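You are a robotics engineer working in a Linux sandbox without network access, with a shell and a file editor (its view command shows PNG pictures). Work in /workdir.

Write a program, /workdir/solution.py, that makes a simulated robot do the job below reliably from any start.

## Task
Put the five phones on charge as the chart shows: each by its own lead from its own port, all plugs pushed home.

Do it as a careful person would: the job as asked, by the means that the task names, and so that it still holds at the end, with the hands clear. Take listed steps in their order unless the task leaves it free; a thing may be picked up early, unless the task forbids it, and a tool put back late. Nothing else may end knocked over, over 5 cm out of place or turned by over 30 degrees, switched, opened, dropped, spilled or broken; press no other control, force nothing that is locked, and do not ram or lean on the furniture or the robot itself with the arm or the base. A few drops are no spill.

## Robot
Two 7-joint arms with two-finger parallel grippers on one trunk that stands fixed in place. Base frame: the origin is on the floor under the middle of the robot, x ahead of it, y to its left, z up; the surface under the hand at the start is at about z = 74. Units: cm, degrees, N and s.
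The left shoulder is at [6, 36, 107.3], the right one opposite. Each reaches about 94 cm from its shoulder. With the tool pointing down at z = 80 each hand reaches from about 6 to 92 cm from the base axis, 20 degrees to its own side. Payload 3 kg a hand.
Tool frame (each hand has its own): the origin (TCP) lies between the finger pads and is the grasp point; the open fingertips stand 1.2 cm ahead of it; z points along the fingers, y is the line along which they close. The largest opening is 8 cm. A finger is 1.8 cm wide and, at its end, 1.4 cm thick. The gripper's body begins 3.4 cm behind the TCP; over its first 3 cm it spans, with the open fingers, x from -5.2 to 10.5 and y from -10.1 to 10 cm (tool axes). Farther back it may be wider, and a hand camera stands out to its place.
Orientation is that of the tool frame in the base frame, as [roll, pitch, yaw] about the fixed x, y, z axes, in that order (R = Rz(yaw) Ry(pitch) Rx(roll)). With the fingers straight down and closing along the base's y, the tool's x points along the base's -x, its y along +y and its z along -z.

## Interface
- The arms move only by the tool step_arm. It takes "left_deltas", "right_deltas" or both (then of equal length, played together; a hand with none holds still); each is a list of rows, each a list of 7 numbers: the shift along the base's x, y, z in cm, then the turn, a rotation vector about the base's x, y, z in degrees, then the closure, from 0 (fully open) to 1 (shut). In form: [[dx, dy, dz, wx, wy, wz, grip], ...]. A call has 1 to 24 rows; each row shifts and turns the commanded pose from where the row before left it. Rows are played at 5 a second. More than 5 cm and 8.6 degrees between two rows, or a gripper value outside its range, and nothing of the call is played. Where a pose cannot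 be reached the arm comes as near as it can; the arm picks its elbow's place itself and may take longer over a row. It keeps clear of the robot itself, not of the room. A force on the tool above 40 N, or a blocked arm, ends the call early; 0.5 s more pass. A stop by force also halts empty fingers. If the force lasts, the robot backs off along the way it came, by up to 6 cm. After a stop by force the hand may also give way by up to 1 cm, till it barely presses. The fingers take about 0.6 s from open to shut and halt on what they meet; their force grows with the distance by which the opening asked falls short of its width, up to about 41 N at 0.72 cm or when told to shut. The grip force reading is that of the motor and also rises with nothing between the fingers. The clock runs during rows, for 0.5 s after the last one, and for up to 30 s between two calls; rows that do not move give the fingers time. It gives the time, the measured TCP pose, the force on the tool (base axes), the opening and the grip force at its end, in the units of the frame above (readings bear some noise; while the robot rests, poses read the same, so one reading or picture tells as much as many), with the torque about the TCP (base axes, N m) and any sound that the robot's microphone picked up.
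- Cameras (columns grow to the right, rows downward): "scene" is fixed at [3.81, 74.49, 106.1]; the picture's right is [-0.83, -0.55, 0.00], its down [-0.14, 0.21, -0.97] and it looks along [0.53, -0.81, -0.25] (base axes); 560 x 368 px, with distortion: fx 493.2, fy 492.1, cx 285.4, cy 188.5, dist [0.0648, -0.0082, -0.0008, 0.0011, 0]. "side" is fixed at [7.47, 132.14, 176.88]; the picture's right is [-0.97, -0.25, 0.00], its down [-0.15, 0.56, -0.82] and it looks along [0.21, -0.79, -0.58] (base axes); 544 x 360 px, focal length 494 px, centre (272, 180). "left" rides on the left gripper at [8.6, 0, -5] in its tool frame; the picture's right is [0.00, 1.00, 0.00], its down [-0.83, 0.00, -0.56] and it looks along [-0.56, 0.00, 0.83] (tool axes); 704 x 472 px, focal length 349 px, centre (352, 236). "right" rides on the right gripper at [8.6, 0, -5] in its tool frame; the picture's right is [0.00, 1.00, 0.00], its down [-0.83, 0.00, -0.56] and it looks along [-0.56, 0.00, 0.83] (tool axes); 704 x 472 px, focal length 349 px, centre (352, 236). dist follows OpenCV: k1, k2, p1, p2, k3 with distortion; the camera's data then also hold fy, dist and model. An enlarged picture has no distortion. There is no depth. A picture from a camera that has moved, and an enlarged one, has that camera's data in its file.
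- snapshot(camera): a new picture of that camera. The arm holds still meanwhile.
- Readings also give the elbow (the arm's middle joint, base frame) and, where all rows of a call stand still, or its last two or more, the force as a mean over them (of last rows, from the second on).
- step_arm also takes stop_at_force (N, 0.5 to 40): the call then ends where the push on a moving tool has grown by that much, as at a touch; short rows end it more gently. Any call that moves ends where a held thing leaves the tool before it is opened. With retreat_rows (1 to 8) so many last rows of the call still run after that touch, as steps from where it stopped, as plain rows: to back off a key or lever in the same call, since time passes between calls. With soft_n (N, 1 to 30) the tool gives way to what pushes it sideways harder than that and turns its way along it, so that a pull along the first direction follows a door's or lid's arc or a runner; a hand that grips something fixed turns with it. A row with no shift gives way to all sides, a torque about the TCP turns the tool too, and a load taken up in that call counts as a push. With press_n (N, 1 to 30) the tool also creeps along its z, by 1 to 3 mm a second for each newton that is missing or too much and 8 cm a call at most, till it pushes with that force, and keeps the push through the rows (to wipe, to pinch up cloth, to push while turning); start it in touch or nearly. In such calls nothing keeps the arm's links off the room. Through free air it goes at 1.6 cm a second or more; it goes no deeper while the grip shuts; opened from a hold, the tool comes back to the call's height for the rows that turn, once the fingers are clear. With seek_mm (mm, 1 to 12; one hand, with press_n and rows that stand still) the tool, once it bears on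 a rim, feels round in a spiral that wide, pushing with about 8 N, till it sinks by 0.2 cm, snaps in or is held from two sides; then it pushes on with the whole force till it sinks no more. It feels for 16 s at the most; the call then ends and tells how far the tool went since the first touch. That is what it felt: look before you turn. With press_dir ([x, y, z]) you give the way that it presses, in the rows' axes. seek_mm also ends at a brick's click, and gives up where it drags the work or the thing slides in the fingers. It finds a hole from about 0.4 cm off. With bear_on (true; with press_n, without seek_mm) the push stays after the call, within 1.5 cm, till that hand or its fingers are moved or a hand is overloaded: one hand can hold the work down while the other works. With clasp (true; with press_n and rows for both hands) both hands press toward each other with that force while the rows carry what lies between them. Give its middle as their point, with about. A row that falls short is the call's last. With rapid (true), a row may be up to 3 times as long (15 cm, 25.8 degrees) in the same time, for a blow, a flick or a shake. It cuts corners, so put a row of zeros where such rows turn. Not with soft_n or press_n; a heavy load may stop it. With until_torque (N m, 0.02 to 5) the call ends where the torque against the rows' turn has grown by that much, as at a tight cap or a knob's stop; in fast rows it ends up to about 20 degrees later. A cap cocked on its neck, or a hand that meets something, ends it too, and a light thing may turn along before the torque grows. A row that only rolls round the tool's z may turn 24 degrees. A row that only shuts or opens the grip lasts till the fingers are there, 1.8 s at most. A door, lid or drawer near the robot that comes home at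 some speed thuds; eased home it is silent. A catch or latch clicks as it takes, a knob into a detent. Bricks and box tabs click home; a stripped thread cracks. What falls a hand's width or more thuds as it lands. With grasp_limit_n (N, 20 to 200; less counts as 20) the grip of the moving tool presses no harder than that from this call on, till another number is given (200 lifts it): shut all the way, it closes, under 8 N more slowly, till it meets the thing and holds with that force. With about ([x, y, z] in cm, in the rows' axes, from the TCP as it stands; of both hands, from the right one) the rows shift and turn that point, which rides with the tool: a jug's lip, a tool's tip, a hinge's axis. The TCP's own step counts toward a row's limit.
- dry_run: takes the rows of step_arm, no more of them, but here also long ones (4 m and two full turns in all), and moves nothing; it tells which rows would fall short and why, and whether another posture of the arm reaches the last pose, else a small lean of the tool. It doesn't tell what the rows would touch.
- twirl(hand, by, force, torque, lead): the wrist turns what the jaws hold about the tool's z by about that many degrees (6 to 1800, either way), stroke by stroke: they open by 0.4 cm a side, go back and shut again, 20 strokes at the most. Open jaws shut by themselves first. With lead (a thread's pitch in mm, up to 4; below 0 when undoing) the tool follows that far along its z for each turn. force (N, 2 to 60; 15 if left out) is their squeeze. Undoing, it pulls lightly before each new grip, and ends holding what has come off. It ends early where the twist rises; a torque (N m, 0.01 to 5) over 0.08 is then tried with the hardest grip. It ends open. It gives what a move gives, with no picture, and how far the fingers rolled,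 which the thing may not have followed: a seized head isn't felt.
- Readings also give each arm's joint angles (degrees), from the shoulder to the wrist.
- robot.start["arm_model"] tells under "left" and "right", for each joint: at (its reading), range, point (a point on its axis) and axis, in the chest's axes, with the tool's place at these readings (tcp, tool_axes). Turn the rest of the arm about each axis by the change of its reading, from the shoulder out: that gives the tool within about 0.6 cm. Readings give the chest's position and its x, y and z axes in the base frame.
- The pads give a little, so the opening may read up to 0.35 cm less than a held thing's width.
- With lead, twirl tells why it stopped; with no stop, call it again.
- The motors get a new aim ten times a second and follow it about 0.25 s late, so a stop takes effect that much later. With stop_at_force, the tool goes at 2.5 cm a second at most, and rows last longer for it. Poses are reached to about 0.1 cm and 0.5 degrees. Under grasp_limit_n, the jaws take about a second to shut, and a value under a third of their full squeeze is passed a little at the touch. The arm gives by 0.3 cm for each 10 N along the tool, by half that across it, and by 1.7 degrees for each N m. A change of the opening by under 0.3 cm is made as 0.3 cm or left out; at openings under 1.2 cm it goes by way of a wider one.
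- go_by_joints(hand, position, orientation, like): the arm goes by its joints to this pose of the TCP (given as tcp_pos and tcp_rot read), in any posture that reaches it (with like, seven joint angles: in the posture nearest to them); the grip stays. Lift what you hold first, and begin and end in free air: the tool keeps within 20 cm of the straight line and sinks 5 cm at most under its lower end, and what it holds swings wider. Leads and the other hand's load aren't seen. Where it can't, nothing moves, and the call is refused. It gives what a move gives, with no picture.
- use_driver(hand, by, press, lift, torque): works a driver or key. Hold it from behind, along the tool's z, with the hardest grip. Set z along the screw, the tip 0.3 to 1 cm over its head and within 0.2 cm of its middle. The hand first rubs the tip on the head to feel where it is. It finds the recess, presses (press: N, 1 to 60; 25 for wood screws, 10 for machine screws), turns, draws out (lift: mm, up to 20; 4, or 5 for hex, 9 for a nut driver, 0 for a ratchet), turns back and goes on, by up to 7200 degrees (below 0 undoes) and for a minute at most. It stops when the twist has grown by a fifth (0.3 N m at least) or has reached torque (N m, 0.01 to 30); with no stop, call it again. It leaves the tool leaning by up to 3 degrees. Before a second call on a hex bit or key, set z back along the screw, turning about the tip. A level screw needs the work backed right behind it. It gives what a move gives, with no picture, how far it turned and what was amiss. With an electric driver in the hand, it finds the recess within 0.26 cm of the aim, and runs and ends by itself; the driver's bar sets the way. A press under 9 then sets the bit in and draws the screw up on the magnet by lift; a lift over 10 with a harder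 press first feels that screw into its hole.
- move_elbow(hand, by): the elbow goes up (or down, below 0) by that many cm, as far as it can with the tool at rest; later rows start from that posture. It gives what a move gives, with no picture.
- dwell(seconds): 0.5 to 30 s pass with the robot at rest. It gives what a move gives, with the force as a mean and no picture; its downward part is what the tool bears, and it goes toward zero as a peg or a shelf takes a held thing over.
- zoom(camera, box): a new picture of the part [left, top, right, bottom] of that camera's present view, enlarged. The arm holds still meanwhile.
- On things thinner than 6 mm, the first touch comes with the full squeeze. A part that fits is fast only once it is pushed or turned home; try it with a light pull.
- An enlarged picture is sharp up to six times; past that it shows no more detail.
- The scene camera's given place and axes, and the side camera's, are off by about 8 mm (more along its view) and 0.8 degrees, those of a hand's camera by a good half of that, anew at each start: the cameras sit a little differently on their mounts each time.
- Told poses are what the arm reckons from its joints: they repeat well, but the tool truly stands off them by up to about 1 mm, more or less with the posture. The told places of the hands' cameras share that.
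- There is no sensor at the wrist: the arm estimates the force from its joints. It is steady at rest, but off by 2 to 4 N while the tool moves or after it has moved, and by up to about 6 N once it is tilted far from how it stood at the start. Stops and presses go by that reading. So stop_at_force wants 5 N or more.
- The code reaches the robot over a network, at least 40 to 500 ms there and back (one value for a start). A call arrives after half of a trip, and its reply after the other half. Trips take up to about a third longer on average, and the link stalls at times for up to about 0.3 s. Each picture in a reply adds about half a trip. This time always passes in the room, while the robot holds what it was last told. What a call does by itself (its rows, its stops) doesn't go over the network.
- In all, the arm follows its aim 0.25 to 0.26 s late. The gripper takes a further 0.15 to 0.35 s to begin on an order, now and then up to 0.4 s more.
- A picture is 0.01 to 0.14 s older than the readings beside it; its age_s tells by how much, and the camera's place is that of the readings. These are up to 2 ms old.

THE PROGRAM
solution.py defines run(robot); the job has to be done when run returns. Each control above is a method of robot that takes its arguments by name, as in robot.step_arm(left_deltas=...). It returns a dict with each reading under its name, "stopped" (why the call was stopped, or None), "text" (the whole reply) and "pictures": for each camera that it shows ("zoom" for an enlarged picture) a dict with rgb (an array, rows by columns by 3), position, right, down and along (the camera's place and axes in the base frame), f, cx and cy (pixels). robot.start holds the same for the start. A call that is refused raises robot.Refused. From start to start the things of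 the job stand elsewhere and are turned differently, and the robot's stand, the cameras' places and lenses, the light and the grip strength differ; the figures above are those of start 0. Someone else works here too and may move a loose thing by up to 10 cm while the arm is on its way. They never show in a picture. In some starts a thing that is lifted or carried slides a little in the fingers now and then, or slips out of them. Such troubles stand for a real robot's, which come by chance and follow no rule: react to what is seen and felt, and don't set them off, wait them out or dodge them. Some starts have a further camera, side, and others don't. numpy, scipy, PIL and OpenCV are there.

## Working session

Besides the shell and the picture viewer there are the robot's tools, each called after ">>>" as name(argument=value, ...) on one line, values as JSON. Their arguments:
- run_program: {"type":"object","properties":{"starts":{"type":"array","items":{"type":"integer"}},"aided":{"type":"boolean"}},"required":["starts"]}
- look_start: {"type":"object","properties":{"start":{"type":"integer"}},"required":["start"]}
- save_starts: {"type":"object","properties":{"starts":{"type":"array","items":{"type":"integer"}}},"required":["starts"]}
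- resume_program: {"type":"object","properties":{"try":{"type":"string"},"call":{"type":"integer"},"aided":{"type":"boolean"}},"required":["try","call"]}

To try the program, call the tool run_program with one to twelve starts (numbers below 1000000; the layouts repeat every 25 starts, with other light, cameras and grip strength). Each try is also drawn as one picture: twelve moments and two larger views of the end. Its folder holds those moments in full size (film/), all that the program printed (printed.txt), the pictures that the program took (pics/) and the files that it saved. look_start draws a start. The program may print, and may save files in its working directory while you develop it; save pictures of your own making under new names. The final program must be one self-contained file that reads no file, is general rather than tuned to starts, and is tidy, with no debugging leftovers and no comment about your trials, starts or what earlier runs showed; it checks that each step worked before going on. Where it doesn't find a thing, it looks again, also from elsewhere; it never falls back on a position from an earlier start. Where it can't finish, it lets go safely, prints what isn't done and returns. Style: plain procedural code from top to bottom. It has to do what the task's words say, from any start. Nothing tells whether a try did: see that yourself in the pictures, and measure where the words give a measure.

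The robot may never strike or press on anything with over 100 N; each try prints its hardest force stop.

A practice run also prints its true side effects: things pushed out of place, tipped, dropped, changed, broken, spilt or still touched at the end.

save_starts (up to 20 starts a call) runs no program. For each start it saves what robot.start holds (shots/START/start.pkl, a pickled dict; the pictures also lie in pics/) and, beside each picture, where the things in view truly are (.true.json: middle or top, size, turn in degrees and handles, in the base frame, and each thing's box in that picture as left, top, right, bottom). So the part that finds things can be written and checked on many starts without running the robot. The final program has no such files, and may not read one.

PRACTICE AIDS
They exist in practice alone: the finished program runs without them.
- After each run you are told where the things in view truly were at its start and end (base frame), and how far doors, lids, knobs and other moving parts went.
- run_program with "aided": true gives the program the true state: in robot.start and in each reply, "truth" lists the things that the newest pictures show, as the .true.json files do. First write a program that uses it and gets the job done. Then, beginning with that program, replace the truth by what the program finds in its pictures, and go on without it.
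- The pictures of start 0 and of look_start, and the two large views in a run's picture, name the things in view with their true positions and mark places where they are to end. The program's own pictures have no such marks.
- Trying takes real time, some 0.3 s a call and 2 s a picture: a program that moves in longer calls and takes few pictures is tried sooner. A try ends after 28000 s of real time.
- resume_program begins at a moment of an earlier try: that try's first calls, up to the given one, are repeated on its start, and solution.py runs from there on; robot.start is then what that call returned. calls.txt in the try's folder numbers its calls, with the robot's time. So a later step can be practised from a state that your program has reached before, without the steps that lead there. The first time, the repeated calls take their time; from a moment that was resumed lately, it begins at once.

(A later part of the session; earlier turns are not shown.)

```bash
cd /workdir && cat src/f_handle.py
```

```text
# ---------------------------------------------------------------- planning a hold

def hand_outline(opening):
    """Points on the fingers and on the underside of the gripper's body and camera, in the tool frame."""
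    fingers = [(x, sign * y, TIP - back) for back, thick in FINGER for x in (-0.95, 0, 0.95) for sign in (-1, 1)
               for y in opening / 2 + np.linspace(0, thick, 3)]
    body = [(x, y, -3.4) for x in np.linspace(-5.2, 3.5, 7) for y in np.linspace(-10.1, 10.1, 13)]
    camera = [(x, y, -3.7) for x in (5, 7, 9, 10.5) for y in (-3, 0, 3)]
    return np.array(fingers + body + camera)


def clearance(job, pose, opening):
    """Least distance of the hand from the fixtures and the seated plugs as it comes to pose along its fingers."""
    boxes = np.array(list(fixture_boxes(job)) + [seated_box(job, end, 3.0) for end in job.seated])
    turn = hand_turn(*pose[3:])
    points = np.concatenate([turn.apply(hand_outline(opening) - [0, 0, back]) for back in range(6)]) + pose[:3]
    boxes = boxes[(boxes[:, 0] < points.max(0) + 1).all(1) & (boxes[:, 1] > points.min(0) - 1).all(1)]
    outside = np.maximum(np.maximum(boxes[:, None, 0] - points, points - boxes[:, None, 1]), 0)
    return np.linalg.norm(outside, axis=2).min(initial=1.0)


def within_reach(job, hand, pose, spare=0.0):
    """Whether a hand can work at pose with its fingers down, and keep off the room's walls."""
    offset = from_shoulder(hand, pose)
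    return (NEAREST + spare < np.linalg.norm(offset) < FARTHEST - spare and abs(pose[1] - job.middle) < 50
            and -160 < SIDE[hand] * (pose[3] - bearing(offset)) < 140)


def covered(view, leads, points):
    """Which of the given points one of the leads covers."""
    return np.any([read_map(view, view.shares[lead], points) > 0.55 for lead in leads], axis=0)


def foreign(view, lead, points):
    """Share of the given points that leads other than this one cover; with no lead, that any lead covers."""
    return np.mean(covered(view, set(LEAD_TONES) - {lead}, points))


def touches_plugs(plugs, pose, opening):
    """Whether fingers that come down at pose and shut would meet one of the plugs."""
    for plug in plugs:
        offset = laid_out(plug.place, plug.yaw, np.linspace(-1.8, 2.0, 9), [-plug.width / 2, plug.width / 2]) - pose[:3]
        along, across = np.abs(offset @ heading(pose[3])), np.abs(offset @ heading(pose[3] + 90))
        if ((along < 1.05) & (across < opening / 2 + 1.55)).any():
            return True
    return False


def plug_hold(job, view, plug, hand):
    """Hand pose and opening with which to take a plug by its sides, or None if something is in the way."""
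    if foreign(view, plug.lead, laid_out(plug.place, plug.yaw, np.linspace(-1.1, 1.1, 23), [-0.15, 0, 0.15])) > 0.08:
        return None
    others = [other for other in view.plugs if np.linalg.norm(other.place - plug.place) > 0.8]
    for yaw in (plug.yaw, wrap(plug.yaw + 180)):
        for spare, roll in ((1.0, 0), (0.6, 0), (0.6, 5), (0.6, -5)):
            pose, opening = pose_at(plug.place - GRIP_BACK * heading(plug.yaw), yaw, 0, roll), plug.width + spare
            pose[2] = TABLE + TIP + 0.1 + (opening / 2 + FINGER[0][1]) * np.sin(np.radians(abs(roll)))
            if (within_reach(job, hand, pose) and clearance(job, pose, opening) > 0.2
                    and not touches_plugs(others, pose, opening)):
                return SimpleNamespace(pose=pose, opening=opening, forward=yaw == plug.yaw)
    return None


def cable_spots(view, lead):
    """Points along the bare, fairly straight stretches of a lead, each with the cable's heading there."""
    own = view.points[view.shares[lead] > 0.5]
    spots, free = [], np.ones(len(own), bool)
    for plug in view.plugs:
        free &= np.linalg.norm(own - plug.place, axis=1) > 3.0
    while free.any():
        distance = np.linalg.norm(own - own[free.argmax()], axis=1)
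        free &= distance > 0.7
        near = own[distance < 1.3]
        if len(near) * view.step ** 2 > 0.4:
            spread, axes = np.linalg.eigh(np.cov(near[:, :2].T))
            if spread[0] < 0.2 ** 2 and spread[1] > 0.55 ** 2:
                spots.append((near.mean(0), bearing(axes[:, 1])))
    return spots


def by_own_socket(job, lead, place):
    """Whether place lies where a lead comes down from one of its sockets, so that a pull there would reach it."""
    offsets = [place - job.sockets[end] for end in job.seated if end[0] == lead]
    return any(x > -12 and abs(y) < 5 for x, y, _ in offsets)


def off_charger(job, points):
    """How far points lie to the left of the charger's middle."""
    return np.asarray(points)[..., 1] - job.ports[:, 1].mean()


def hook_way(job, place, near):
    """Points through which a cable is hooked from place: out toward the robot, along itself to its plug at near, and
    so far out there that the gripper's body will clear the charger."""
    along = np.sign(near[1] - place[1]) * max(abs(near[1] - place[1]) - 4.5, 0)
    last = min(place[0] - 5, job.front - (14 if abs(off_charger(job, near)) < 14.5 else 9))
    return place + np.array([[0, 0, 0], [-4.5, 0, 0], [-4.5, 0.8 * along, 0], [last - place[0], along, 0]])


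def bare_table(view, place, yaw, sign):
    """How far to one side of a cable a fingertip finds the first bare table, or None."""
    across = np.arange(0.0, 4.5, 0.1)
    taken = covered(view, LEAD_TONES, laid_out(place, yaw, np.linspace(-1.05, 1.05, 11), sign * across)).sum(0)
    return next((across[k] for k in range(7, 28) if taken[k - 2:k + 16].sum() < 3), None)


def cable_options(job, view, lead, place, yaw, near):
    """The ways to get at a cable at one place, as (cost, way, pose, opening): pinched, or hooked from behind."""
    options, taut = [], [name for name, kind in job.seated if name != lead and kind == "oval"]
    left, right = (bare_table(view, place, yaw, sign) for sign in (1, -1))
    if left and right:
        between = laid_out(place, yaw, np.linspace(-1.05, 1.05, 11), np.arange(-right, left, 0.1))
        cost = 2 * (left + right - PINCH_OPENING) + 14 * (foreign(view, lead, between) > 0.02)
        cost += 25 * covered(view, taut, between).any()
        middle = raised(pose_at(place + (left - right) / 2 * heading(yaw + 90)), TABLE + TIP)
        options = [(cost + abs(turn) / 60, "pinch", pose_at(middle[:3], turn), left + right)
                   for turn in (yaw, wrap(yaw + 180))]
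    if place[0] > job.front - 10.5 and abs(heading(yaw)[1]) > 0.7:
        way = hook_way(job, place, near)
        swept = np.linspace(way[:-1], way[1:], 60)
        caught = covered(view, {name for name, _ in job.seated} - {lead}, swept).any()
        for beyond in (1.3, 0.9, 0.6, 0.35):
            heel = np.array([place[0] + beyond, place[1], TABLE])
            crowd = 100 * foreign(view, None, laid_out(heel, 0, np.linspace(-0.3, 0.9, 9), np.linspace(-1.5, 1.5, 21)))
            pose = pose_at(heel - hand_turn(0, HOOK_PITCH).apply([0.9, 0, TIP]), 0, HOOK_PITCH)
            options.append((crowd + 15 * caught + 5 - 2 * beyond, "hook", pose, 0.0))
    return options


def cable_hold(job, view, lead, near, hands=HANDS):
    """The best way for one of the hands to get at a lead's cable close to the point near; or None."""
    options, limit = [], 20 if any(end[0] == lead for end in job.seated) else np.inf
    for place, yaw in cable_spots(view, lead):
        distance = np.linalg.norm(place - near)
        if distance < limit and not by_own_socket(job, lead, place):
            tried = sum(np.linalg.norm(place - spot) < 1.5 for spot in job.missed)
            detour = distance + 4 * tried + job.chance.uniform(0, 1)
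            options += [(detour + cost, place, *rest)
                        for cost, *rest in cable_options(job, view, lead, place, yaw, near)]
    for _, place, way, pose, opening in sorted(options, key=lambda option: option[0]):
        able = [hand for hand in hands_for(pose) if hand in hands and within_reach(job, hand, pose)]
        if able and clearance(job, pose, opening) > 0.15 and not touches_plugs(view.plugs, pose, opening):
            return SimpleNamespace(hand=able[0], place=place, way=way, pose=pose, opening=opening)
    return None


def hands_for(*poses):
    """The hands, the one on whose side the poses lie first."""
    return HANDS if sum(pose[1] for pose in poses) > 0 else HANDS[::-1]


def rank(job, end):
    """Order of work, which keeps seated leads off loose plugs and from being wound round one another."""
    phone = off_charger(job, job.sockets[end[0], "oval"])
    if end[1] == "oval":
        return (2 if phone > 0 else 3) + abs(phone) / 200
    return (1 if phone > 0 else 0) - np.sign(phone) * off_charger(job, job.sockets[end]) / 100


def too_close(job, plug):
    """Whether a plug lies so close to the phones or the charger that a hand will hardly get at it."""
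    pose = raised(pose_at(plug.place - GRIP_BACK * heading(plug.yaw), plug.yaw), TABLE + TIP + 0.1)
    return clearance(job, pose, plug.width + 0.6) < 0.4


def cover_risk(job, end, points):
    """How likely a plug at points is to be in the way of the cable that will run from this end's phone."""
    socket = off_charger(job, job.sockets[end])
    aside = off_charger(job, points) * np.sign(socket)
    wake = (points[..., 0] > job.front - 13) & (aside > abs(socket) - 8) & (aside < abs(socket) + 4.5)
    return np.where(wake, 1.0, 0.3 * ((aside > -5) & (aside < abs(socket) + 1)))


def place_cost(job, end, near, points):
    """What speaks against places for a plug that lies at near, apart from the leads that are there now."""
    ahead, aside = points[..., 0] - job.front, off_charger(job, points)
    cost = 9.0 * ((ahead > -9) | ((ahead > -12) & (np.abs(aside) < 22)) | (points[..., 0] < job.edge + 5))
    if end[1] == "flat" and (end[0], "oval") in job.seated:
        return cost + 0.2 * np.linalg.norm(points - near, axis=-1)
    side = np.sign(off_charger(job, near if end[1] == "flat" else job.sockets[end]))
    cost += 0.5 * np.clip(13 - side * aside, 0, 12)
    if end[1] == "oval":
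        cost += 3 * np.max([cover_risk(job, other, points) * (other != end and other[1] == "oval"
                                                               and (other in job.seated or rank(job, other) < rank(job, end)))
                            for other in job.sockets], axis=0)
    if (end[0], "flat") in job.seated:
        hub = np.array([job.front - 15, job.ports[:, 1].mean(), TABLE])
        length = max(np.linalg.norm(place - hub) for place in (near, job.sockets[end])) + 2
        return cost + 9 * (np.linalg.norm(points - hub, axis=-1) > length)
    return cost + 0.25 * np.maximum(side * (aside - off_charger(job, near)), 0)


def clear_place(job, view, end, near, hand, lead_by=np.zeros(3)):
    """A free patch of table for a plug, close to near; hand gets there, or lead_by away from there, and it can be
    taken from there to its socket."""
    taken = np.max([share for name, share in view.shares.items() if name != end[0]], axis=0) > 0.55
    points = view.points[::5, ::5]
    room = distance_transform_edt(~taken)[::5, ::5] * view.step
    distance = np.linalg.norm(points[..., :2] - near[:2], axis=2)
    crossed = distance * read_map(view, taken, np.linspace(near[:3], points, 50)[8:]).mean(0)
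    cost = 0.1 * distance + 0.5 * crossed - np.interp(room, (0, 3, 6), (0, 3, 3.7)) + place_cost(job, end, near, points)
    cost += job.chance.uniform(0, 0.4, room.shape)
    for plug in view.plugs:
        cost += 2 * (plug.lead != end[0]) * ramp(np.linalg.norm(points - plug.place, axis=2), 9, 4)
    takers = [one for one in HANDS if within_reach(job, one, pose_at(job.sockets[end]))]
    places = points.reshape(-1, 3)[np.argsort(cost.ravel())]
    return next((place for place in places if within_reach(job, hand, pose_at(place + lead_by))
                 and any(within_reach(job, one, pose_at(place), 3.0) for one in takers)), places[0])


# ---------------------------------------------------------------- handling

def approach(job, hand, pose, opening):
    """Parks the other hand and brings this one from above to pose; True if it got there."""
    park(job, HANDS[hand == "left"])
    job.closure[hand] = 1.0 - opening / FULL_OPENING
    return swing(job, hand, raised(pose, TABLE + 17)) and move(job, hand, pose, pace=3.0)


def close_look(job, hand, pose, opening, height):
    """A fine map of the table about pose, at that height, from a hand that then stands above it; or None."""
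    look = raised(pose_at(pose[:3] + 4.0 * heading(pose[3]), pose[3]), TABLE + 8.6)
    look[0] = min(look[0], job.front + 2)
    if not approach(job, hand, kept_in_reach(hand, look), opening):
        return None
    close = top_view(job, [picture(job, hand)], pose[:2] - 8, pose[:2] + 8, 0.05, height)
    close.plugs = find_plugs(close)
    return close


def lower(job, hand, pose):
    """Brings the fingers down along their length to pose, or to what they touch before; gives the height left."""
    inward = np.r_[hand_turn(*pose[3:]).apply([0, 0, 1]), 0, 0, 0]
    if not move(job, hand, pose - 5.5 * inward):
        return np.inf
    if clearance(job, pose, FULL_OPENING * (1 - job.closure[hand])) > 0.8:
        move(job, hand, pose - 2.0 * inward, pace=2.0)
    move(job, hand, pose - 0.9 * inward, pace=0.5, stop_at_force=9)
    move(job, hand, pose, pace=0.2, stop_at_force=6)
    return hand_pose(job, hand)[2] - pose[2]


def withdraw(job, hand):
    """Takes the hand up along its fingers, clear of everything on the table."""
    pose = hand_pose(job, hand)
    inward = np.r_[hand_turn(*pose[3:]).apply([0, 0, 1]), 0, 0, 0]
    clear = pose - max(TABLE + 8 - pose[2], 0) * inward
    move(job, hand, clear, pose_at([clear[0], clear[1], TABLE + 16], clear[3]), pace=3.0)


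def let_go(job, hand, back=0.0):
    """Opens the fingers a little and takes the hand away, at first by so many cm toward the robot."""
    set_opening(job, hand, max(job.reading[hand + "_gripper_width"] + 0.6, 1.4))
    if back:
        shift(job, hand, [-back, 0, 0], 0.5)
    withdraw(job, hand)


def held_kind(job, hand, slack):
    """Which kind of plug the fingers hold squarely by its sides, if any."""
    width = job.reading[hand + "_gripper_width"]
    return next((kind for kind, size in PLUGS.items() if abs(width - size["held"]) < slack), None)


def holds_plug(job, hand):
    return job.reading[hand + "_gripper_width"] > 0.55


def grip_plug(job, hand, hold):
    """Shuts the fingers on a plug, higher up if a cable or the table spoils the hold."""
    for _ in range(2):
        if set_opening(job, hand, 0.0) < 1.0 or held_kind(job, hand, 0.035):
            return
        set_opening(job, hand, hold.opening)
        move(job, hand, raised(hold.pose, TABLE + TIP + CABLE + 0.04))
    set_opening(job, hand, 0.0)


def carry(job, hand, goal):
    """Carries what the hand holds over the other leads to above goal; True if it still holds it."""
    width, start = job.reading[hand + "_gripper_width"], raised(hand_pose(job, hand), CARRY_Z)
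    goal = raised(goal, CARRY_Z)
    way = [start] + [np.r_[min(pose[0], job.front - 6), pose[1:4], 0, 0] for pose in (start, goal)] + [goal]
    return move(job, hand, *way, pace=2.5) and abs(job.reading[hand + "_gripper_width"] - width) < 0.2


def lay_down(job, hand, place, yaw):
    """Puts the held plug on the table."""
    goal = pose_at([place[0], place[1], TABLE + TIP + 0.1], yaw)
    if carry(job, hand, goal) and move(job, hand, raised(goal, goal[2] + 2.5), pace=2.0):
        move(job, hand, goal, pace=0.3, stop_at_force=7)
    let_go(job, hand)


def draw_pinched(job, view, end, near, hand, start):
    """Slides a pinched cable a little along itself, then lifts it over to free table."""
    lead_by = (start[:3] - near) * [1, 1, 0]
    length = np.linalg.norm(lead_by)
    away = 4.0 * lead_by / length
    place = clear_place(job, view, end, near + away, hand, lead_by)
    trailing = 0.5 * max(length - 4, 0) * heading(bearing(place - near))
    drawn = raised(start + np.r_[min(away[0], 0), away[1], 0, 0, 0, 0], start[2] + 0.7)
    goal = raised(pose_at(place + lead_by + trailing, start[3]), start[2] + 0.7)
    for pose in (drawn, goal):
        pose[0] = np.clip(pose[0], job.edge + 3, max(job.front - 6, start[0]))
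    way = [drawn, raised(0.7 * drawn + 0.3 * goal, start[2] + 2.5), raised(goal, start[2] + 2.5), goal]
    way = [pose for pose in kept_in_reach(hand, way) if clearance(job, pose, PINCH_OPENING) > 0.15]
    for socket in (job.sockets[other] for other in job.seated if other[0] == end[0]):
        slack = max(np.linalg.norm(start[:3] - socket) + 1, 42 - 1.3 * length)
        way = [pose for pose in way if np.linalg.norm(pose[:3] - socket) < slack]
    move(job, hand, raised(start, drawn[2]), *way, pace=0.5, stop_at_force=9)


def drag_cable(job, view, end, near):
    """Draws a lead, by its cable, toward free table, so that the plug at near can be taken."""
    rough = cable_hold(job, view, end[0], near)
    if rough is None:
        return None
    hand = rough.hand
    close = close_look(job, hand, rough.pose, rough.opening, CABLE / 2)
    if close is None:
        return withdraw(job, hand)
    close.plugs += view.plugs
    hold = cable_hold(job, close, end[0], near, [hand])
    job.missed.append((hold or rough).place)
    if hold is None:
        return withdraw(job, hand)
    job.closure[hand] = 1.0 - hold.opening / FULL_OPENING
    if lower(job, hand, hold.pose - [0, 0, 0.15, 0, 0, 0]) < (0.8 if hold.way == "hook" else 0.45):
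        start = raised(hold.pose, hand_pose(job, hand)[2] + 0.06)
        if hold.way == "hook":
            way = [start + np.r_[point - hold.place, 0, 0, 0] for point in hook_way(job, hold.place, near)]
            move(job, hand, *kept_in_reach(hand, way), pace=0.5, stop_at_force=15)
        elif move(job, hand, start) and set_opening(job, hand, LIGHT_PINCH) < 1.0:
            draw_pinched(job, view, end, near, hand, start)
    if hold.way == "pinch":
        set_opening(job, hand, hold.opening)
    return withdraw(job, hand)


def push_phone_back(job, name, drawn_out):
    """Slides a phone that its lead has drawn out back into its rack, with a finger on each side of its socket."""
    home = pose_at(job.phones[name] + [-0.9, 0, 0.5])
    behind = home - [drawn_out + 1.2, 0, 0, 0, 0, 0]
    hand = max(hands_for(home), key=lambda hand: within_reach(job, hand, home))
    job.pushed_back += 1
    if approach(job, hand, raised(behind, TABLE + 9), 2.6) and move(job, hand, behind, pace=0.5, stop_at_force=8):
        move(job, hand, home + [0.3, 0, 0, 0, 0, 0], pace=0.2, stop_at_force=12)
        shift(job, hand, [-0.8, 0, 0], 0.5)
    withdraw(job, hand)


def roll_flat(job, hand, end, hold):
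    """Rolls a plug that stands on edge over under one fingertip, the way it leans, till the fingers drop round its
    sides; then grips it."""
    width, middle = PLUGS[end[1]]["width"], raised(hold.pose * [1, 1, 1, 1, 0, 0], TABLE + TIP)
    side = np.r_[heading(middle[3] + 90), 0, 0, 0]
    if min(clearance(job, middle + sign * 1.6 * side, width) for sign in (-1, 1)) < 0.15:
        return
    set_opening(job, hand, width + 0.6)
    pic = picture(job, hand, held=True)
    side *= np.sign(fit_held_plug(pic, pic, end[1], (-60, -40, 40, 60))[5]) * (1 if job.tries[end] % 3 else -1)
    over = raised(middle, middle[2] + width + 0.7)
    move(job, hand, over, over - (width / 2 + 0.55) * side)
    set_opening(job, hand, width - 0.05)
    shift(job, hand, -1.4 * UP, 0.15, stop_at_force=5)
    for _ in range(4):
        if hand_pose(job, hand)[2] > middle[2] + 0.3:
            shift(job, hand, 0.7 * side[:3], 0.1, press_n=10)
    shift(job, hand, 0.12 * UP, 0.5)
    set_opening(job, hand, 0.0)


def square_up(job, hand, kind, roll):
    """Levels a plug that its cable has twisted: holds it lightly and rolls it against the table."""
    pose = hand_pose(job, hand)
    set_opening(job, hand, PLUGS[kind]["width"] + 0.6)
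    move(job, hand, raised(pose, TABLE + TIP + 0.36))
    set_opening(job, hand, PLUGS[kind]["width"] - 0.18)
    aside = 0.35 * np.sign(roll) * heading(pose[3] + 90)
    move(job, hand, raised(pose + np.r_[aside, 0, 0, 0], TABLE + TIP - 0.25), pace=0.1, stop_at_force=18)
    shift(job, hand, 0.25 * UP, 0.5)
    set_opening(job, hand, 0.0)


def measure_hold(job, hand):
    """Pose in the fingers of a plug gripped on the table, and the camera's error in it; None if it lies askew."""
    kind = held_kind(job, hand, 0.08)
    if kind is None:
        return None
    pic = picture(job, hand, held=True)
    held = fit_held_plug(pic, pic, kind)
    if abs(held[5]) > 12 and clearance(job, pic["pose"], PLUGS[kind]["width"] + 0.6) > 0.3:
        square_up(job, hand, kind, held[5])
        pic = picture(job, hand, held=True)
        held = fit_held_plug(pic, pic, kind)
    pose = pic["pose"]
    drop = TABLE + PLUGS[kind]["height"] / 2 - pose[2] - held[2]
    if abs(held[4]) < 2.1 and abs(drop) < 0.3:
        job.drops[hand].append(drop)
        error = drop * SIGHT_LINE
    else:
        error = np.median(job.drops[hand] or [0.0]) * SIGHT_LINE
    level = abs(held[4]) < 10 and abs(held[5]) < 17 and abs(held[1]) < 0.17 and abs(drop) < 0.6
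    return (held + error, error) if level else None


def pick_up(job, hand, end, hold):
    """Grips a plug so that it can be plugged in; gives what measure_hold makes of the hold."""
    grip_plug(job, hand, hold)
    measured = measure_hold(job, hand)
    if measured is not None and not 0.0 < measured[0][0] < 0.7:
        better = hold.pose + np.r_[(measured[0][0] - 0.3) * heading(hold.pose[3]), 0, 0, 0]
        if clearance(job, better, hold.opening) > 0.15:
            set_opening(job, hand, hold.opening)
            hold.pose = better
            move(job, hand, raised(better, hand_pose(job, hand)[2]), pace=0.5)
            grip_plug(job, hand, hold)
            measured = measure_hold(job, hand)
    if measured is None and holds_plug(job, hand):
        roll_flat(job, hand, end, hold)
        measured = measure_hold(job, hand)
    return measured


def push(job, hand, depth, force):
    """Pushes the held plug straight ahead until it meets that force; True if it snapped home."""
    shift(job, hand, [depth, 0, 0], 0.1, stop_at_force=force)
    return "snap" in str(job.reading.get("heard"))


def aim(job, hand, end, ready, known, error):
    """Looks at the held plug and its socket; gives the hand's pose with the plug's nose at the hole, or None."""
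    pics = [picture(job, hand, held=True) for pose in (ready + [-0.6, 0, 0.5, 0, 0, 0], ready)
            if move(job, hand, pose, pace=1.5)]
    if len(pics) < 2:
        return None
    first, pic = pics
    held = fit_held_plug(first, pic, end[1]) + error
    slid = held - known
    if abs(slid[:3] @ [0.55, 0, 0.83]) < 0.05 and np.linalg.norm(slid[:3]) < 0.25 and abs(slid[4]) < 1.6:
        held[[0, 2, 4]] = known[[0, 2, 4]]
    if not (-0.25 < held[0] < 1.0 and -1.45 < held[2] < 0 and abs(held[4]) < 13 and abs(held[5]) < 17):
        return None
    point, clarity = sight_socket(pic, job.sockets[end], end[1], 0.35)
    hole = np.array(job.sockets[end])
    if clarity > 1.8:
        hole[1] = point[1]
    middle = hole - (BODY / 2 + PLUGS[end[1]]["nose"]) * heading(0)
    level = (0, -held[4], -0.8 * held[5] * (abs(held[5]) > 7))
    return pose_at(middle - turned(*level).apply(held[:3]), *level) + hand_pose(job, hand) - pic["pose"]


def plug_in(job, hand, end, held, error):
    """Takes the held plug to its socket and pushes it home; True if it snapped in."""
    nose = PLUGS[end[1]]["nose"]
    ready = pose_at(job.sockets[end] - [held[0] + BODY / 2 + nose + 1.3, 0, held[2]])
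    if not carry(job, hand, ready - [0.8, 0, 0, 0, 0, 0]):
        return False
    for aside, rise in PROBES:
        touch = aim(job, hand, end, ready, held, error)
        if touch is None or not held_kind(job, hand, 0.1):
            return False
        if not move(job, hand, touch + [-0.45, aside, rise, 0, 0, 0], pace=1.0):
            return False
        if push(job, hand, 2.3, 20) or (hand_pose(job, hand)[0] - touch[0] > 0.17 and push(job, hand, 1.5, 30)):
            job.snapped.add(end)
            job.seated.add(end)
            return True
        shift(job, hand, [touch[0] - 0.6 - hand_pose(job, hand)[0], 0, 0], 0.5)
    job.tries[end] += 2
    return False


def take_turn(job, view, end, plug, hand, seat):
    """Looks closely at a plug and picks it up; plugs it in if seat, else lays it where it is easy to take."""
    lead, hold = end[0], plug_hold(job, view, plug, hand)
    close = close_look(job, hand, hold.pose, hold.opening, 0.6)
    seen = [one for one in close.plugs if one.lead == lead and np.linalg.norm(one.place - plug.place) < 2] if close else []
    hold = plug_hold(job, close, seen[0], hand) if seen else None
    if hold is not None:
        job.closure[hand] = 1.0 - hold.opening / FULL_OPENING
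    if hold is None or lower(job, hand, hold.pose) > 0.45:
        job.hemmed_in = end if seen or job.tries[end] % 2 == 0 else None
        return withdraw(job, hand)
    if seat and hold.forward and within_reach(job, hand, pose_at(job.sockets[end])):
        measured = pick_up(job, hand, end, hold)
        end = (lead, held_kind(job, hand, 0.08) if measured else end[1])
        if measured and end not in job.seated and plug_in(job, hand, end, *measured):
            return let_go(job, hand, 0.4)
    else:
        grip_plug(job, hand, hold)
    if not holds_plug(job, hand):
        return let_go(job, hand)
    place = clear_place(job, view, end, hold.pose[:3], hand)
    outward = np.clip(bearing(place - [job.edge, job.middle, 0]), -80, 80)
    return lay_down(job, hand, place, outward if hold.forward else np.sign(hold.pose[3] or 1) * 100)
```

```bash
cd /workdir && cat src/g_run.py; cat dev.py; cat t2.py
```

```text
# ---------------------------------------------------------------- the job

def loose_plugs(job, view):
    """The plug on the table that each end which isn't seated yet most likely is."""
    matched = {}
    for lead in LEAD_TONES:
        kinds = [kind for kind in PLUGS if (lead, kind) not in job.seated]
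        plugs = [plug for plug in view.plugs if plug.lead == lead][:len(kinds)]
        if plugs:
            side = np.sign(off_charger(job, job.sockets[lead, "oval"]))
            misfit = [[(plug.width - PLUGS[kind]["width"]) ** 2 * (plug.width > 1.05)
                       + 0.04 * ((kind == "oval") != (side * off_charger(job, plug.place) > 0)) for kind in kinds]
                      for plug in plugs]
            for i, j in zip(*linear_sum_assignment(misfit)):
                matched[lead, kinds[j]] = plugs[i]
    return matched


def stray_point(job, view, lead):
    """The point of a lead that lies farthest out of the open table, where a hidden plug will be."""
    points = view.points[cv2.blur(view.shares[lead].astype(np.float32), (3, 3)) > 0.55]
    for end in job.seated:
        if end[0] == lead:
            points = points[np.linalg.norm(points - job.sockets[end], axis=1) > 9]
    if not len(points):
        return None
    return points[np.argmax(np.max([points[:, 0] - job.front, job.edge - points[:, 0],
                                    np.abs(points[:, 1] - job.middle) - 54], axis=0))]


def able_hands(job, view, end, plugs):
    """The hands that can take an end's plug as it lies, the best first."""
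    if end not in plugs or end == job.hemmed_in:
        return []
    socket = pose_at(job.sockets[end])
    holds = {hand: plug_hold(job, view, plugs[end], hand) for hand in hands_for(plugs[end].place, socket)}
    return sorted((hand for hand in holds if holds[hand]),
                  key=lambda hand: (not holds[hand].forward, not within_reach(job, hand, socket)))


def tucked_in(job, view, end, plugs):
    """Whether an end's plug lies against or under the phones or the charger."""
    if end in plugs:
        return too_close(job, plugs[end])
    near = stray_point(job, view, end[0])
    return near is not None and near[0] > job.front - 3


def choose_end(job, view, plugs):
    """The end to work on, and whether it may go in yet. Plugs are first drawn out from the phones and the charger,
    and no cable is laid where another plug still lies."""
    waiting = [end for end in job.sockets if end not in job.seated and job.tries[end] < TRIES]
    waiting.sort(key=lambda end: rank(job, end) + 0.4 * max(job.tries[end] - 6, 0))
    first, fresh = waiting[0], [end for end in waiting if job.tries[end] < 5]
    for end in fresh:
        if tucked_in(job, view, end, plugs) and not able_hands(job, view, end, plugs):
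            return end, False
    if first[1] == "flat":
        return first, True
    rivals = [end for end in waiting if int(rank(job, end)) == int(rank(job, first))]
    risks = {end: {other: cover_risk(job, end, plugs[other].place) for other in rivals if other != end and other in plugs}
             for end in rivals}
    free = [end for end in rivals if 1.0 not in risks[end].values()]
    if free:
        return min(free, key=lambda end: sum(risks[end].values()) + 0.7 * (not able_hands(job, view, end, plugs))), True
    return next(((end, False) for end in fresh if risks[first].get(end) == 1.0), (first, True))


def next_step(job, view):
    """Works on the end whose turn it is: plugs it in, or brings it to where it can be taken."""
    plugs = loose_plugs(job, view)
    end, seat = choose_end(job, view, plugs)
    if end in plugs and not able_hands(job, view, end, plugs):
        for other, plug in plugs.items():
            if (np.linalg.norm(plug.place - plugs[end].place) < 4.5 and job.tries[other] < 8
                    and able_hands(job, view, other, plugs)):
                end, seat = other, False
                break
    hands = able_hands(job, view, end, plugs)
    job.tries[end] += 1
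    job.hemmed_in = None
    if hands:
        take_turn(job, view, end, plugs[end], hands[0], seat)
        return
    near = plugs[end].place if end in plugs else stray_point(job, view, end[0])
    if near is not None:
        drag_cable(job, view, end, near)


def new_job(robot):
    job = SimpleNamespace(robot=robot, reading=robot.start, chance=np.random.default_rng(0), lens={}, table={},
                          closure={}, mount={}, phones={}, ports=None, chart=None, sockets={}, seated=set(),
                          snapped=set(), tries=Counter(), hemmed_in=None, missed=[], pushed_back=0,
                          drops={hand: [] for hand in HANDS})
    for hand in HANDS:
        pic = robot.start["pictures"][hand]
        job.lens[hand] = dict(f=pic["f"], cx=pic["cx"], cy=pic["cy"])
        job.closure[hand], job.mount[hand], job.table[hand] = 0.0, np.zeros(4), None
    return job


def work(job):
    while True:
        view = overview(job)
        if view.drawn_out and job.pushed_back < TRIES:
            push_phone_back(job, *view.drawn_out.popitem())
        elif any(end not in job.seated and job.tries[end] < TRIES for end in job.sockets):
            try:
                next_step(job, view)
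            except job.robot.Refused:
                for hand in HANDS:
                    let_go(job, hand)
        else:
            return


def run(robot):
    job = new_job(robot)
    missing = survey(job)
    if missing:
        print(f"Not done: no phone is on charge, because I could not find {missing}.")
        return
    work(job)
    for lead, kind in job.sockets:
        if (lead, kind) not in job.seated:
            print(f"Not done: the {kind} plug of the {lead} lead is not in its socket.")


# ================= development hooks
import traceback, pickle, time, functools
np.set_printoptions(precision=2,suppress=True,linewidth=200)
DEV=SimpleNamespace(n=0,job=None,calls=0,log=open('log.txt','w'),save=True)
def say(*a):
    print(f"[{DEV.calls} {DEV.job.reading['t']:.0f}]",*a,file=DEV.log,flush=True)
def keep(fname, obj):
    if DEV.save: pickle.dump(obj, open(fname+'.pkl','wb'))
class Spy:
    def __init__(s, robot): s.r=robot; s.truth={}; s.last={}; s.Refused=robot.Refused; s.start=robot.start; s.e=0
    def __getattr__(s, n):
        f=getattr(s.r,n)
        def g(**k):
            try: r=f(**k)
            except s.Refused as e: say('      REFUSED',n,str(e)[:150]); DEV.calls+=1; raise
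            DEV.calls+=1
            if n in('snapshot','zoom'):
                s.last={t['name']:t for t in r.get('truth') or []}; s.truth.update(s.last)
            if r.get('heard') and r['heard']!='snap': say('      HEARD',r['heard'])
            if r.get('stopped') and 'as was asked' not in r['stopped']: say('      STOPPED',r['stopped'][:90],[f.name for f in traceback.extract_stack() if f.name not in('g','play','move')][-2:],r['left_force'],r['right_force'])
            elif r.get('stopped') and any(f.name in('draw_pinched','drag_cable') for f in traceback.extract_stack()[-4:]): say('      touch',r['stopped'][:40])
            if n=='move_elbow': say('      RAISED',k['hand'],DEV.job.reading[k['hand']+'_elbow'],r[k['hand']+'_elbow'])
            if n=='step_arm':
                if 'short' in r['text']: say('      SHORT',[l for l in r['text'].split('\n') if 'short' in l][0][:200])
                for h in HANDS:
                    e=r[h+'_elbow']
                    if e[2]<108 or (e[1]<-50 and abs(e[1]-s.e)>2): say('      ELBOW',h,e,r[h+'_tcp_pos']); s.e=e[1]
            return r
        return g
def state(job): return {k:v for k,v in vars(job).items() if k not in('robot','reading')}
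def rel(p):
    p=np.array(p,float); p[:3]-=[DEV.job.front,DEV.job.middle,TABLE]; return p
def hook(name, before=None, after=None):
    f=globals()[name]
    def g(*a,**k):
        if before: before(*a,**k)
        r=f(*a,**k)
        if after: after(r,*a,**k)
        return r
    globals()[name]=g
def _pic(r,job,hand,held=False):
    keep(f'p{DEV.calls:03d}_{hand}',dict(r,truth=job.robot.last,hand=hand_pose(job,hand)))
hook('picture',after=_pic)
def _over(r,job):
    keep(f's{DEV.calls:03d}',state(job))
    say('overview seated',len(job.seated),' '.join(f"{p.lead[0]}({rel(p.place)[0]:.0f},{rel(p.place)[1]:.0f},{p.yaw:.0f},{p.width:.1f})" for p in r.plugs),'|',' '.join(f"{n[0]}{n.split()[1][0].upper()}{t['foot_top_z'][1]-t['foot_top_z'][0]:.1f}" for n,t in job.robot.truth.items() if 'plug' in n and t['foot_top_z'][1]-t['foot_top_z'][0]>1.12))
hook('overview',after=_over)
def _surv(r,job):
    say('survey',r,job.mount,job.chart); say('  front',getattr(job,'front',0),getattr(job,'middle',0),getattr(job,'edge',0))
    if not r: say('  ',{k:(round(v[0],2),round(v[1],2)) for k,v in job.phones.items()}.__repr__().replace('np.float64',''),job.ports[[0,4],:2].ravel())
hook('survey',after=_surv)
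hook('take_turn',before=lambda job,view,end,plug,hand,seat: say('TURN',end,hand,'try',job.tries[end],seat))
hook('drag_cable',before=lambda job,view,end,near: say('DRAG',*end,rel(near)))
hook('cable_hold',after=lambda r,*a: say('   hold' if len(a)>4 or r is None else '   rough',r and (r.hand,r.way,rel(r.pose)[[0,1,3]],round(float(np.linalg.norm(r.place-a[3])),1))))
hook('lower',after=lambda r,job,hand,pose: say('   lower',rel(pose),'left %.2f'%r))
hook('set_opening',after=lambda r,job,hand,o: o<0.5 and say('   width',r))
hook('lay_down',before=lambda job,hand,place,yaw: say('   LAY',rel(place),round(yaw)))
hook('clear_place',after=lambda r,*a: say('   place',rel(r)))
hook('push_phone_back',before=lambda job,name,d: say('PUSHBACK',name,round(d,1)))
hook('square_up',before=lambda *a: say('   SQUARE'))
hook('roll_flat',after=lambda r,job,hand,*a: say('   FLATTEN True',job.reading[hand+'_gripper_width']))
class Capped(Exception): pass
def _cap(job,view):
    if sum(job.tries.values())>=DEV.cap: raise Capped()
hook('next_step',before=_cap); DEV.cap=32
def _true(pose):
    return [(turned(*pose[3:]).inv().apply(np.array(t['centre'])-pose[:3])+[0.1*('oval' in n),0,0],t['tilt']-90) for n,t in DEV.job.robot.last.items() if 'plug' in n and np.linalg.norm(np.array(t['centre'])-pose[:3])<2]
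hook('fit_held_plug',after=lambda r,a,b,kind,*x: say('   fit',r[[0,1,2,4,5]],str(_true(b['pose'])).replace('array','')))
hook('measure_hold',after=lambda r,job,hand: say('   held',r and (r[0][[0,1,2,4]],round(float(r[1][2]),2)),job.reading[hand+'_gripper_force']))
def _ss(r,pic,place,kind,search):
    if search==0.35: say('   socket',(r[0]-place)[1:],'%.1f'%r[1])
hook('sight_socket',after=_ss)
def _aim(r,job,hand,end,ready,known,scale):
    DEV.touch=r
    if r is None: say('   AIM none')
    else: say('   aim',(r-ready)[[0,1,2,4]]-[1.3,0,0,0])
hook('aim',after=_aim)
hook('push',after=lambda r,job,hand,depth,force: say('   push',force,r,(hand_pose(job,hand)-DEV.touch)[:3],job.reading[hand+'_gripper_width']))
_new_job=new_job
def new_job(robot):
    DEV.job=_new_job(Spy(robot)); return DEV.job
_run=run
def run(robot):
    t0=time.time()
    try: _go(robot)
    except Capped: print('capped')
    job=DEV.job
    print('seated',len(job.seated),'turns',sum(job.tries.values()),'t',job.reading['t'],'real',round(time.time()-t0))
def _go(robot):
    if RESUME is None: _run(robot)
    else:
        job=DEV.job=SimpleNamespace(robot=Spy(robot),reading=robot.start,**pickle.loads(RESUME[1])); DEV.calls=RESUME[0]
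        job.missed=getattr(job,'missed',[]); job.pushed_back=0; job.hemmed_in=None; job.resting=getattr(job,'resting',{})
        job.reading=robot.dwell(seconds=0.5); DEV.calls+=1
        DEV.cap+=sum(job.tries.values())
        work(job)
# offline: what next_step would choose on saved overviews
import glob,pickle,numpy as np,sys,time
exec(''.join(open(f).read() for f in sorted(glob.glob('src/*.py'))))
np.set_printoptions(precision=1,suppress=True)
D=sys.argv[1]
def rel(p): return np.array(p[:2])-[job.front,job.middle]
for n in map(int,sys.argv[2].split(',')):
    job=SimpleNamespace(**pickle.load(open(f'{D}/s{n:03d}.pkl','rb')))
    pics=[pickle.load(open(f'{D}/p{n-1:03d}_left.pkl','rb')),pickle.load(open(f'{D}/p{n:03d}_right.pkl','rb'))]
    view = top_view(job, pics, [job.edge, job.middle - 54], [job.front + 3, job.middle + 54], 0.1); view.plugs = find_plugs(view)
    plugs=loose_plugs(job,view); job.missed=[]; job.hemmed_in=None; t=time.time(); ch=choose_end(job,view,plugs); print(n,ch,round(time.time()-t,2))
    for end,p in plugs.items():
        if len(sys.argv)>3 and end!=ch[0]: continue
        t=time.time()
        hs={h:plug_hold(job,view,p,h) for h in HANDS}; c=cable_hold(job,view,end[0],p.place)
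        print('  ',end,'CLOSE'*bool(too_close(job,p)),rel(p.place),round(p.yaw),{h[0]:(x and x.forward) for h,x in hs.items()},c and (c.hand,c.way,rel(c.pose),round(c.pose[3]),round(c.opening,1)),c and rel(clear_place(job,view,end,p.place,c.hand)),round(time.time()-t,2))
```

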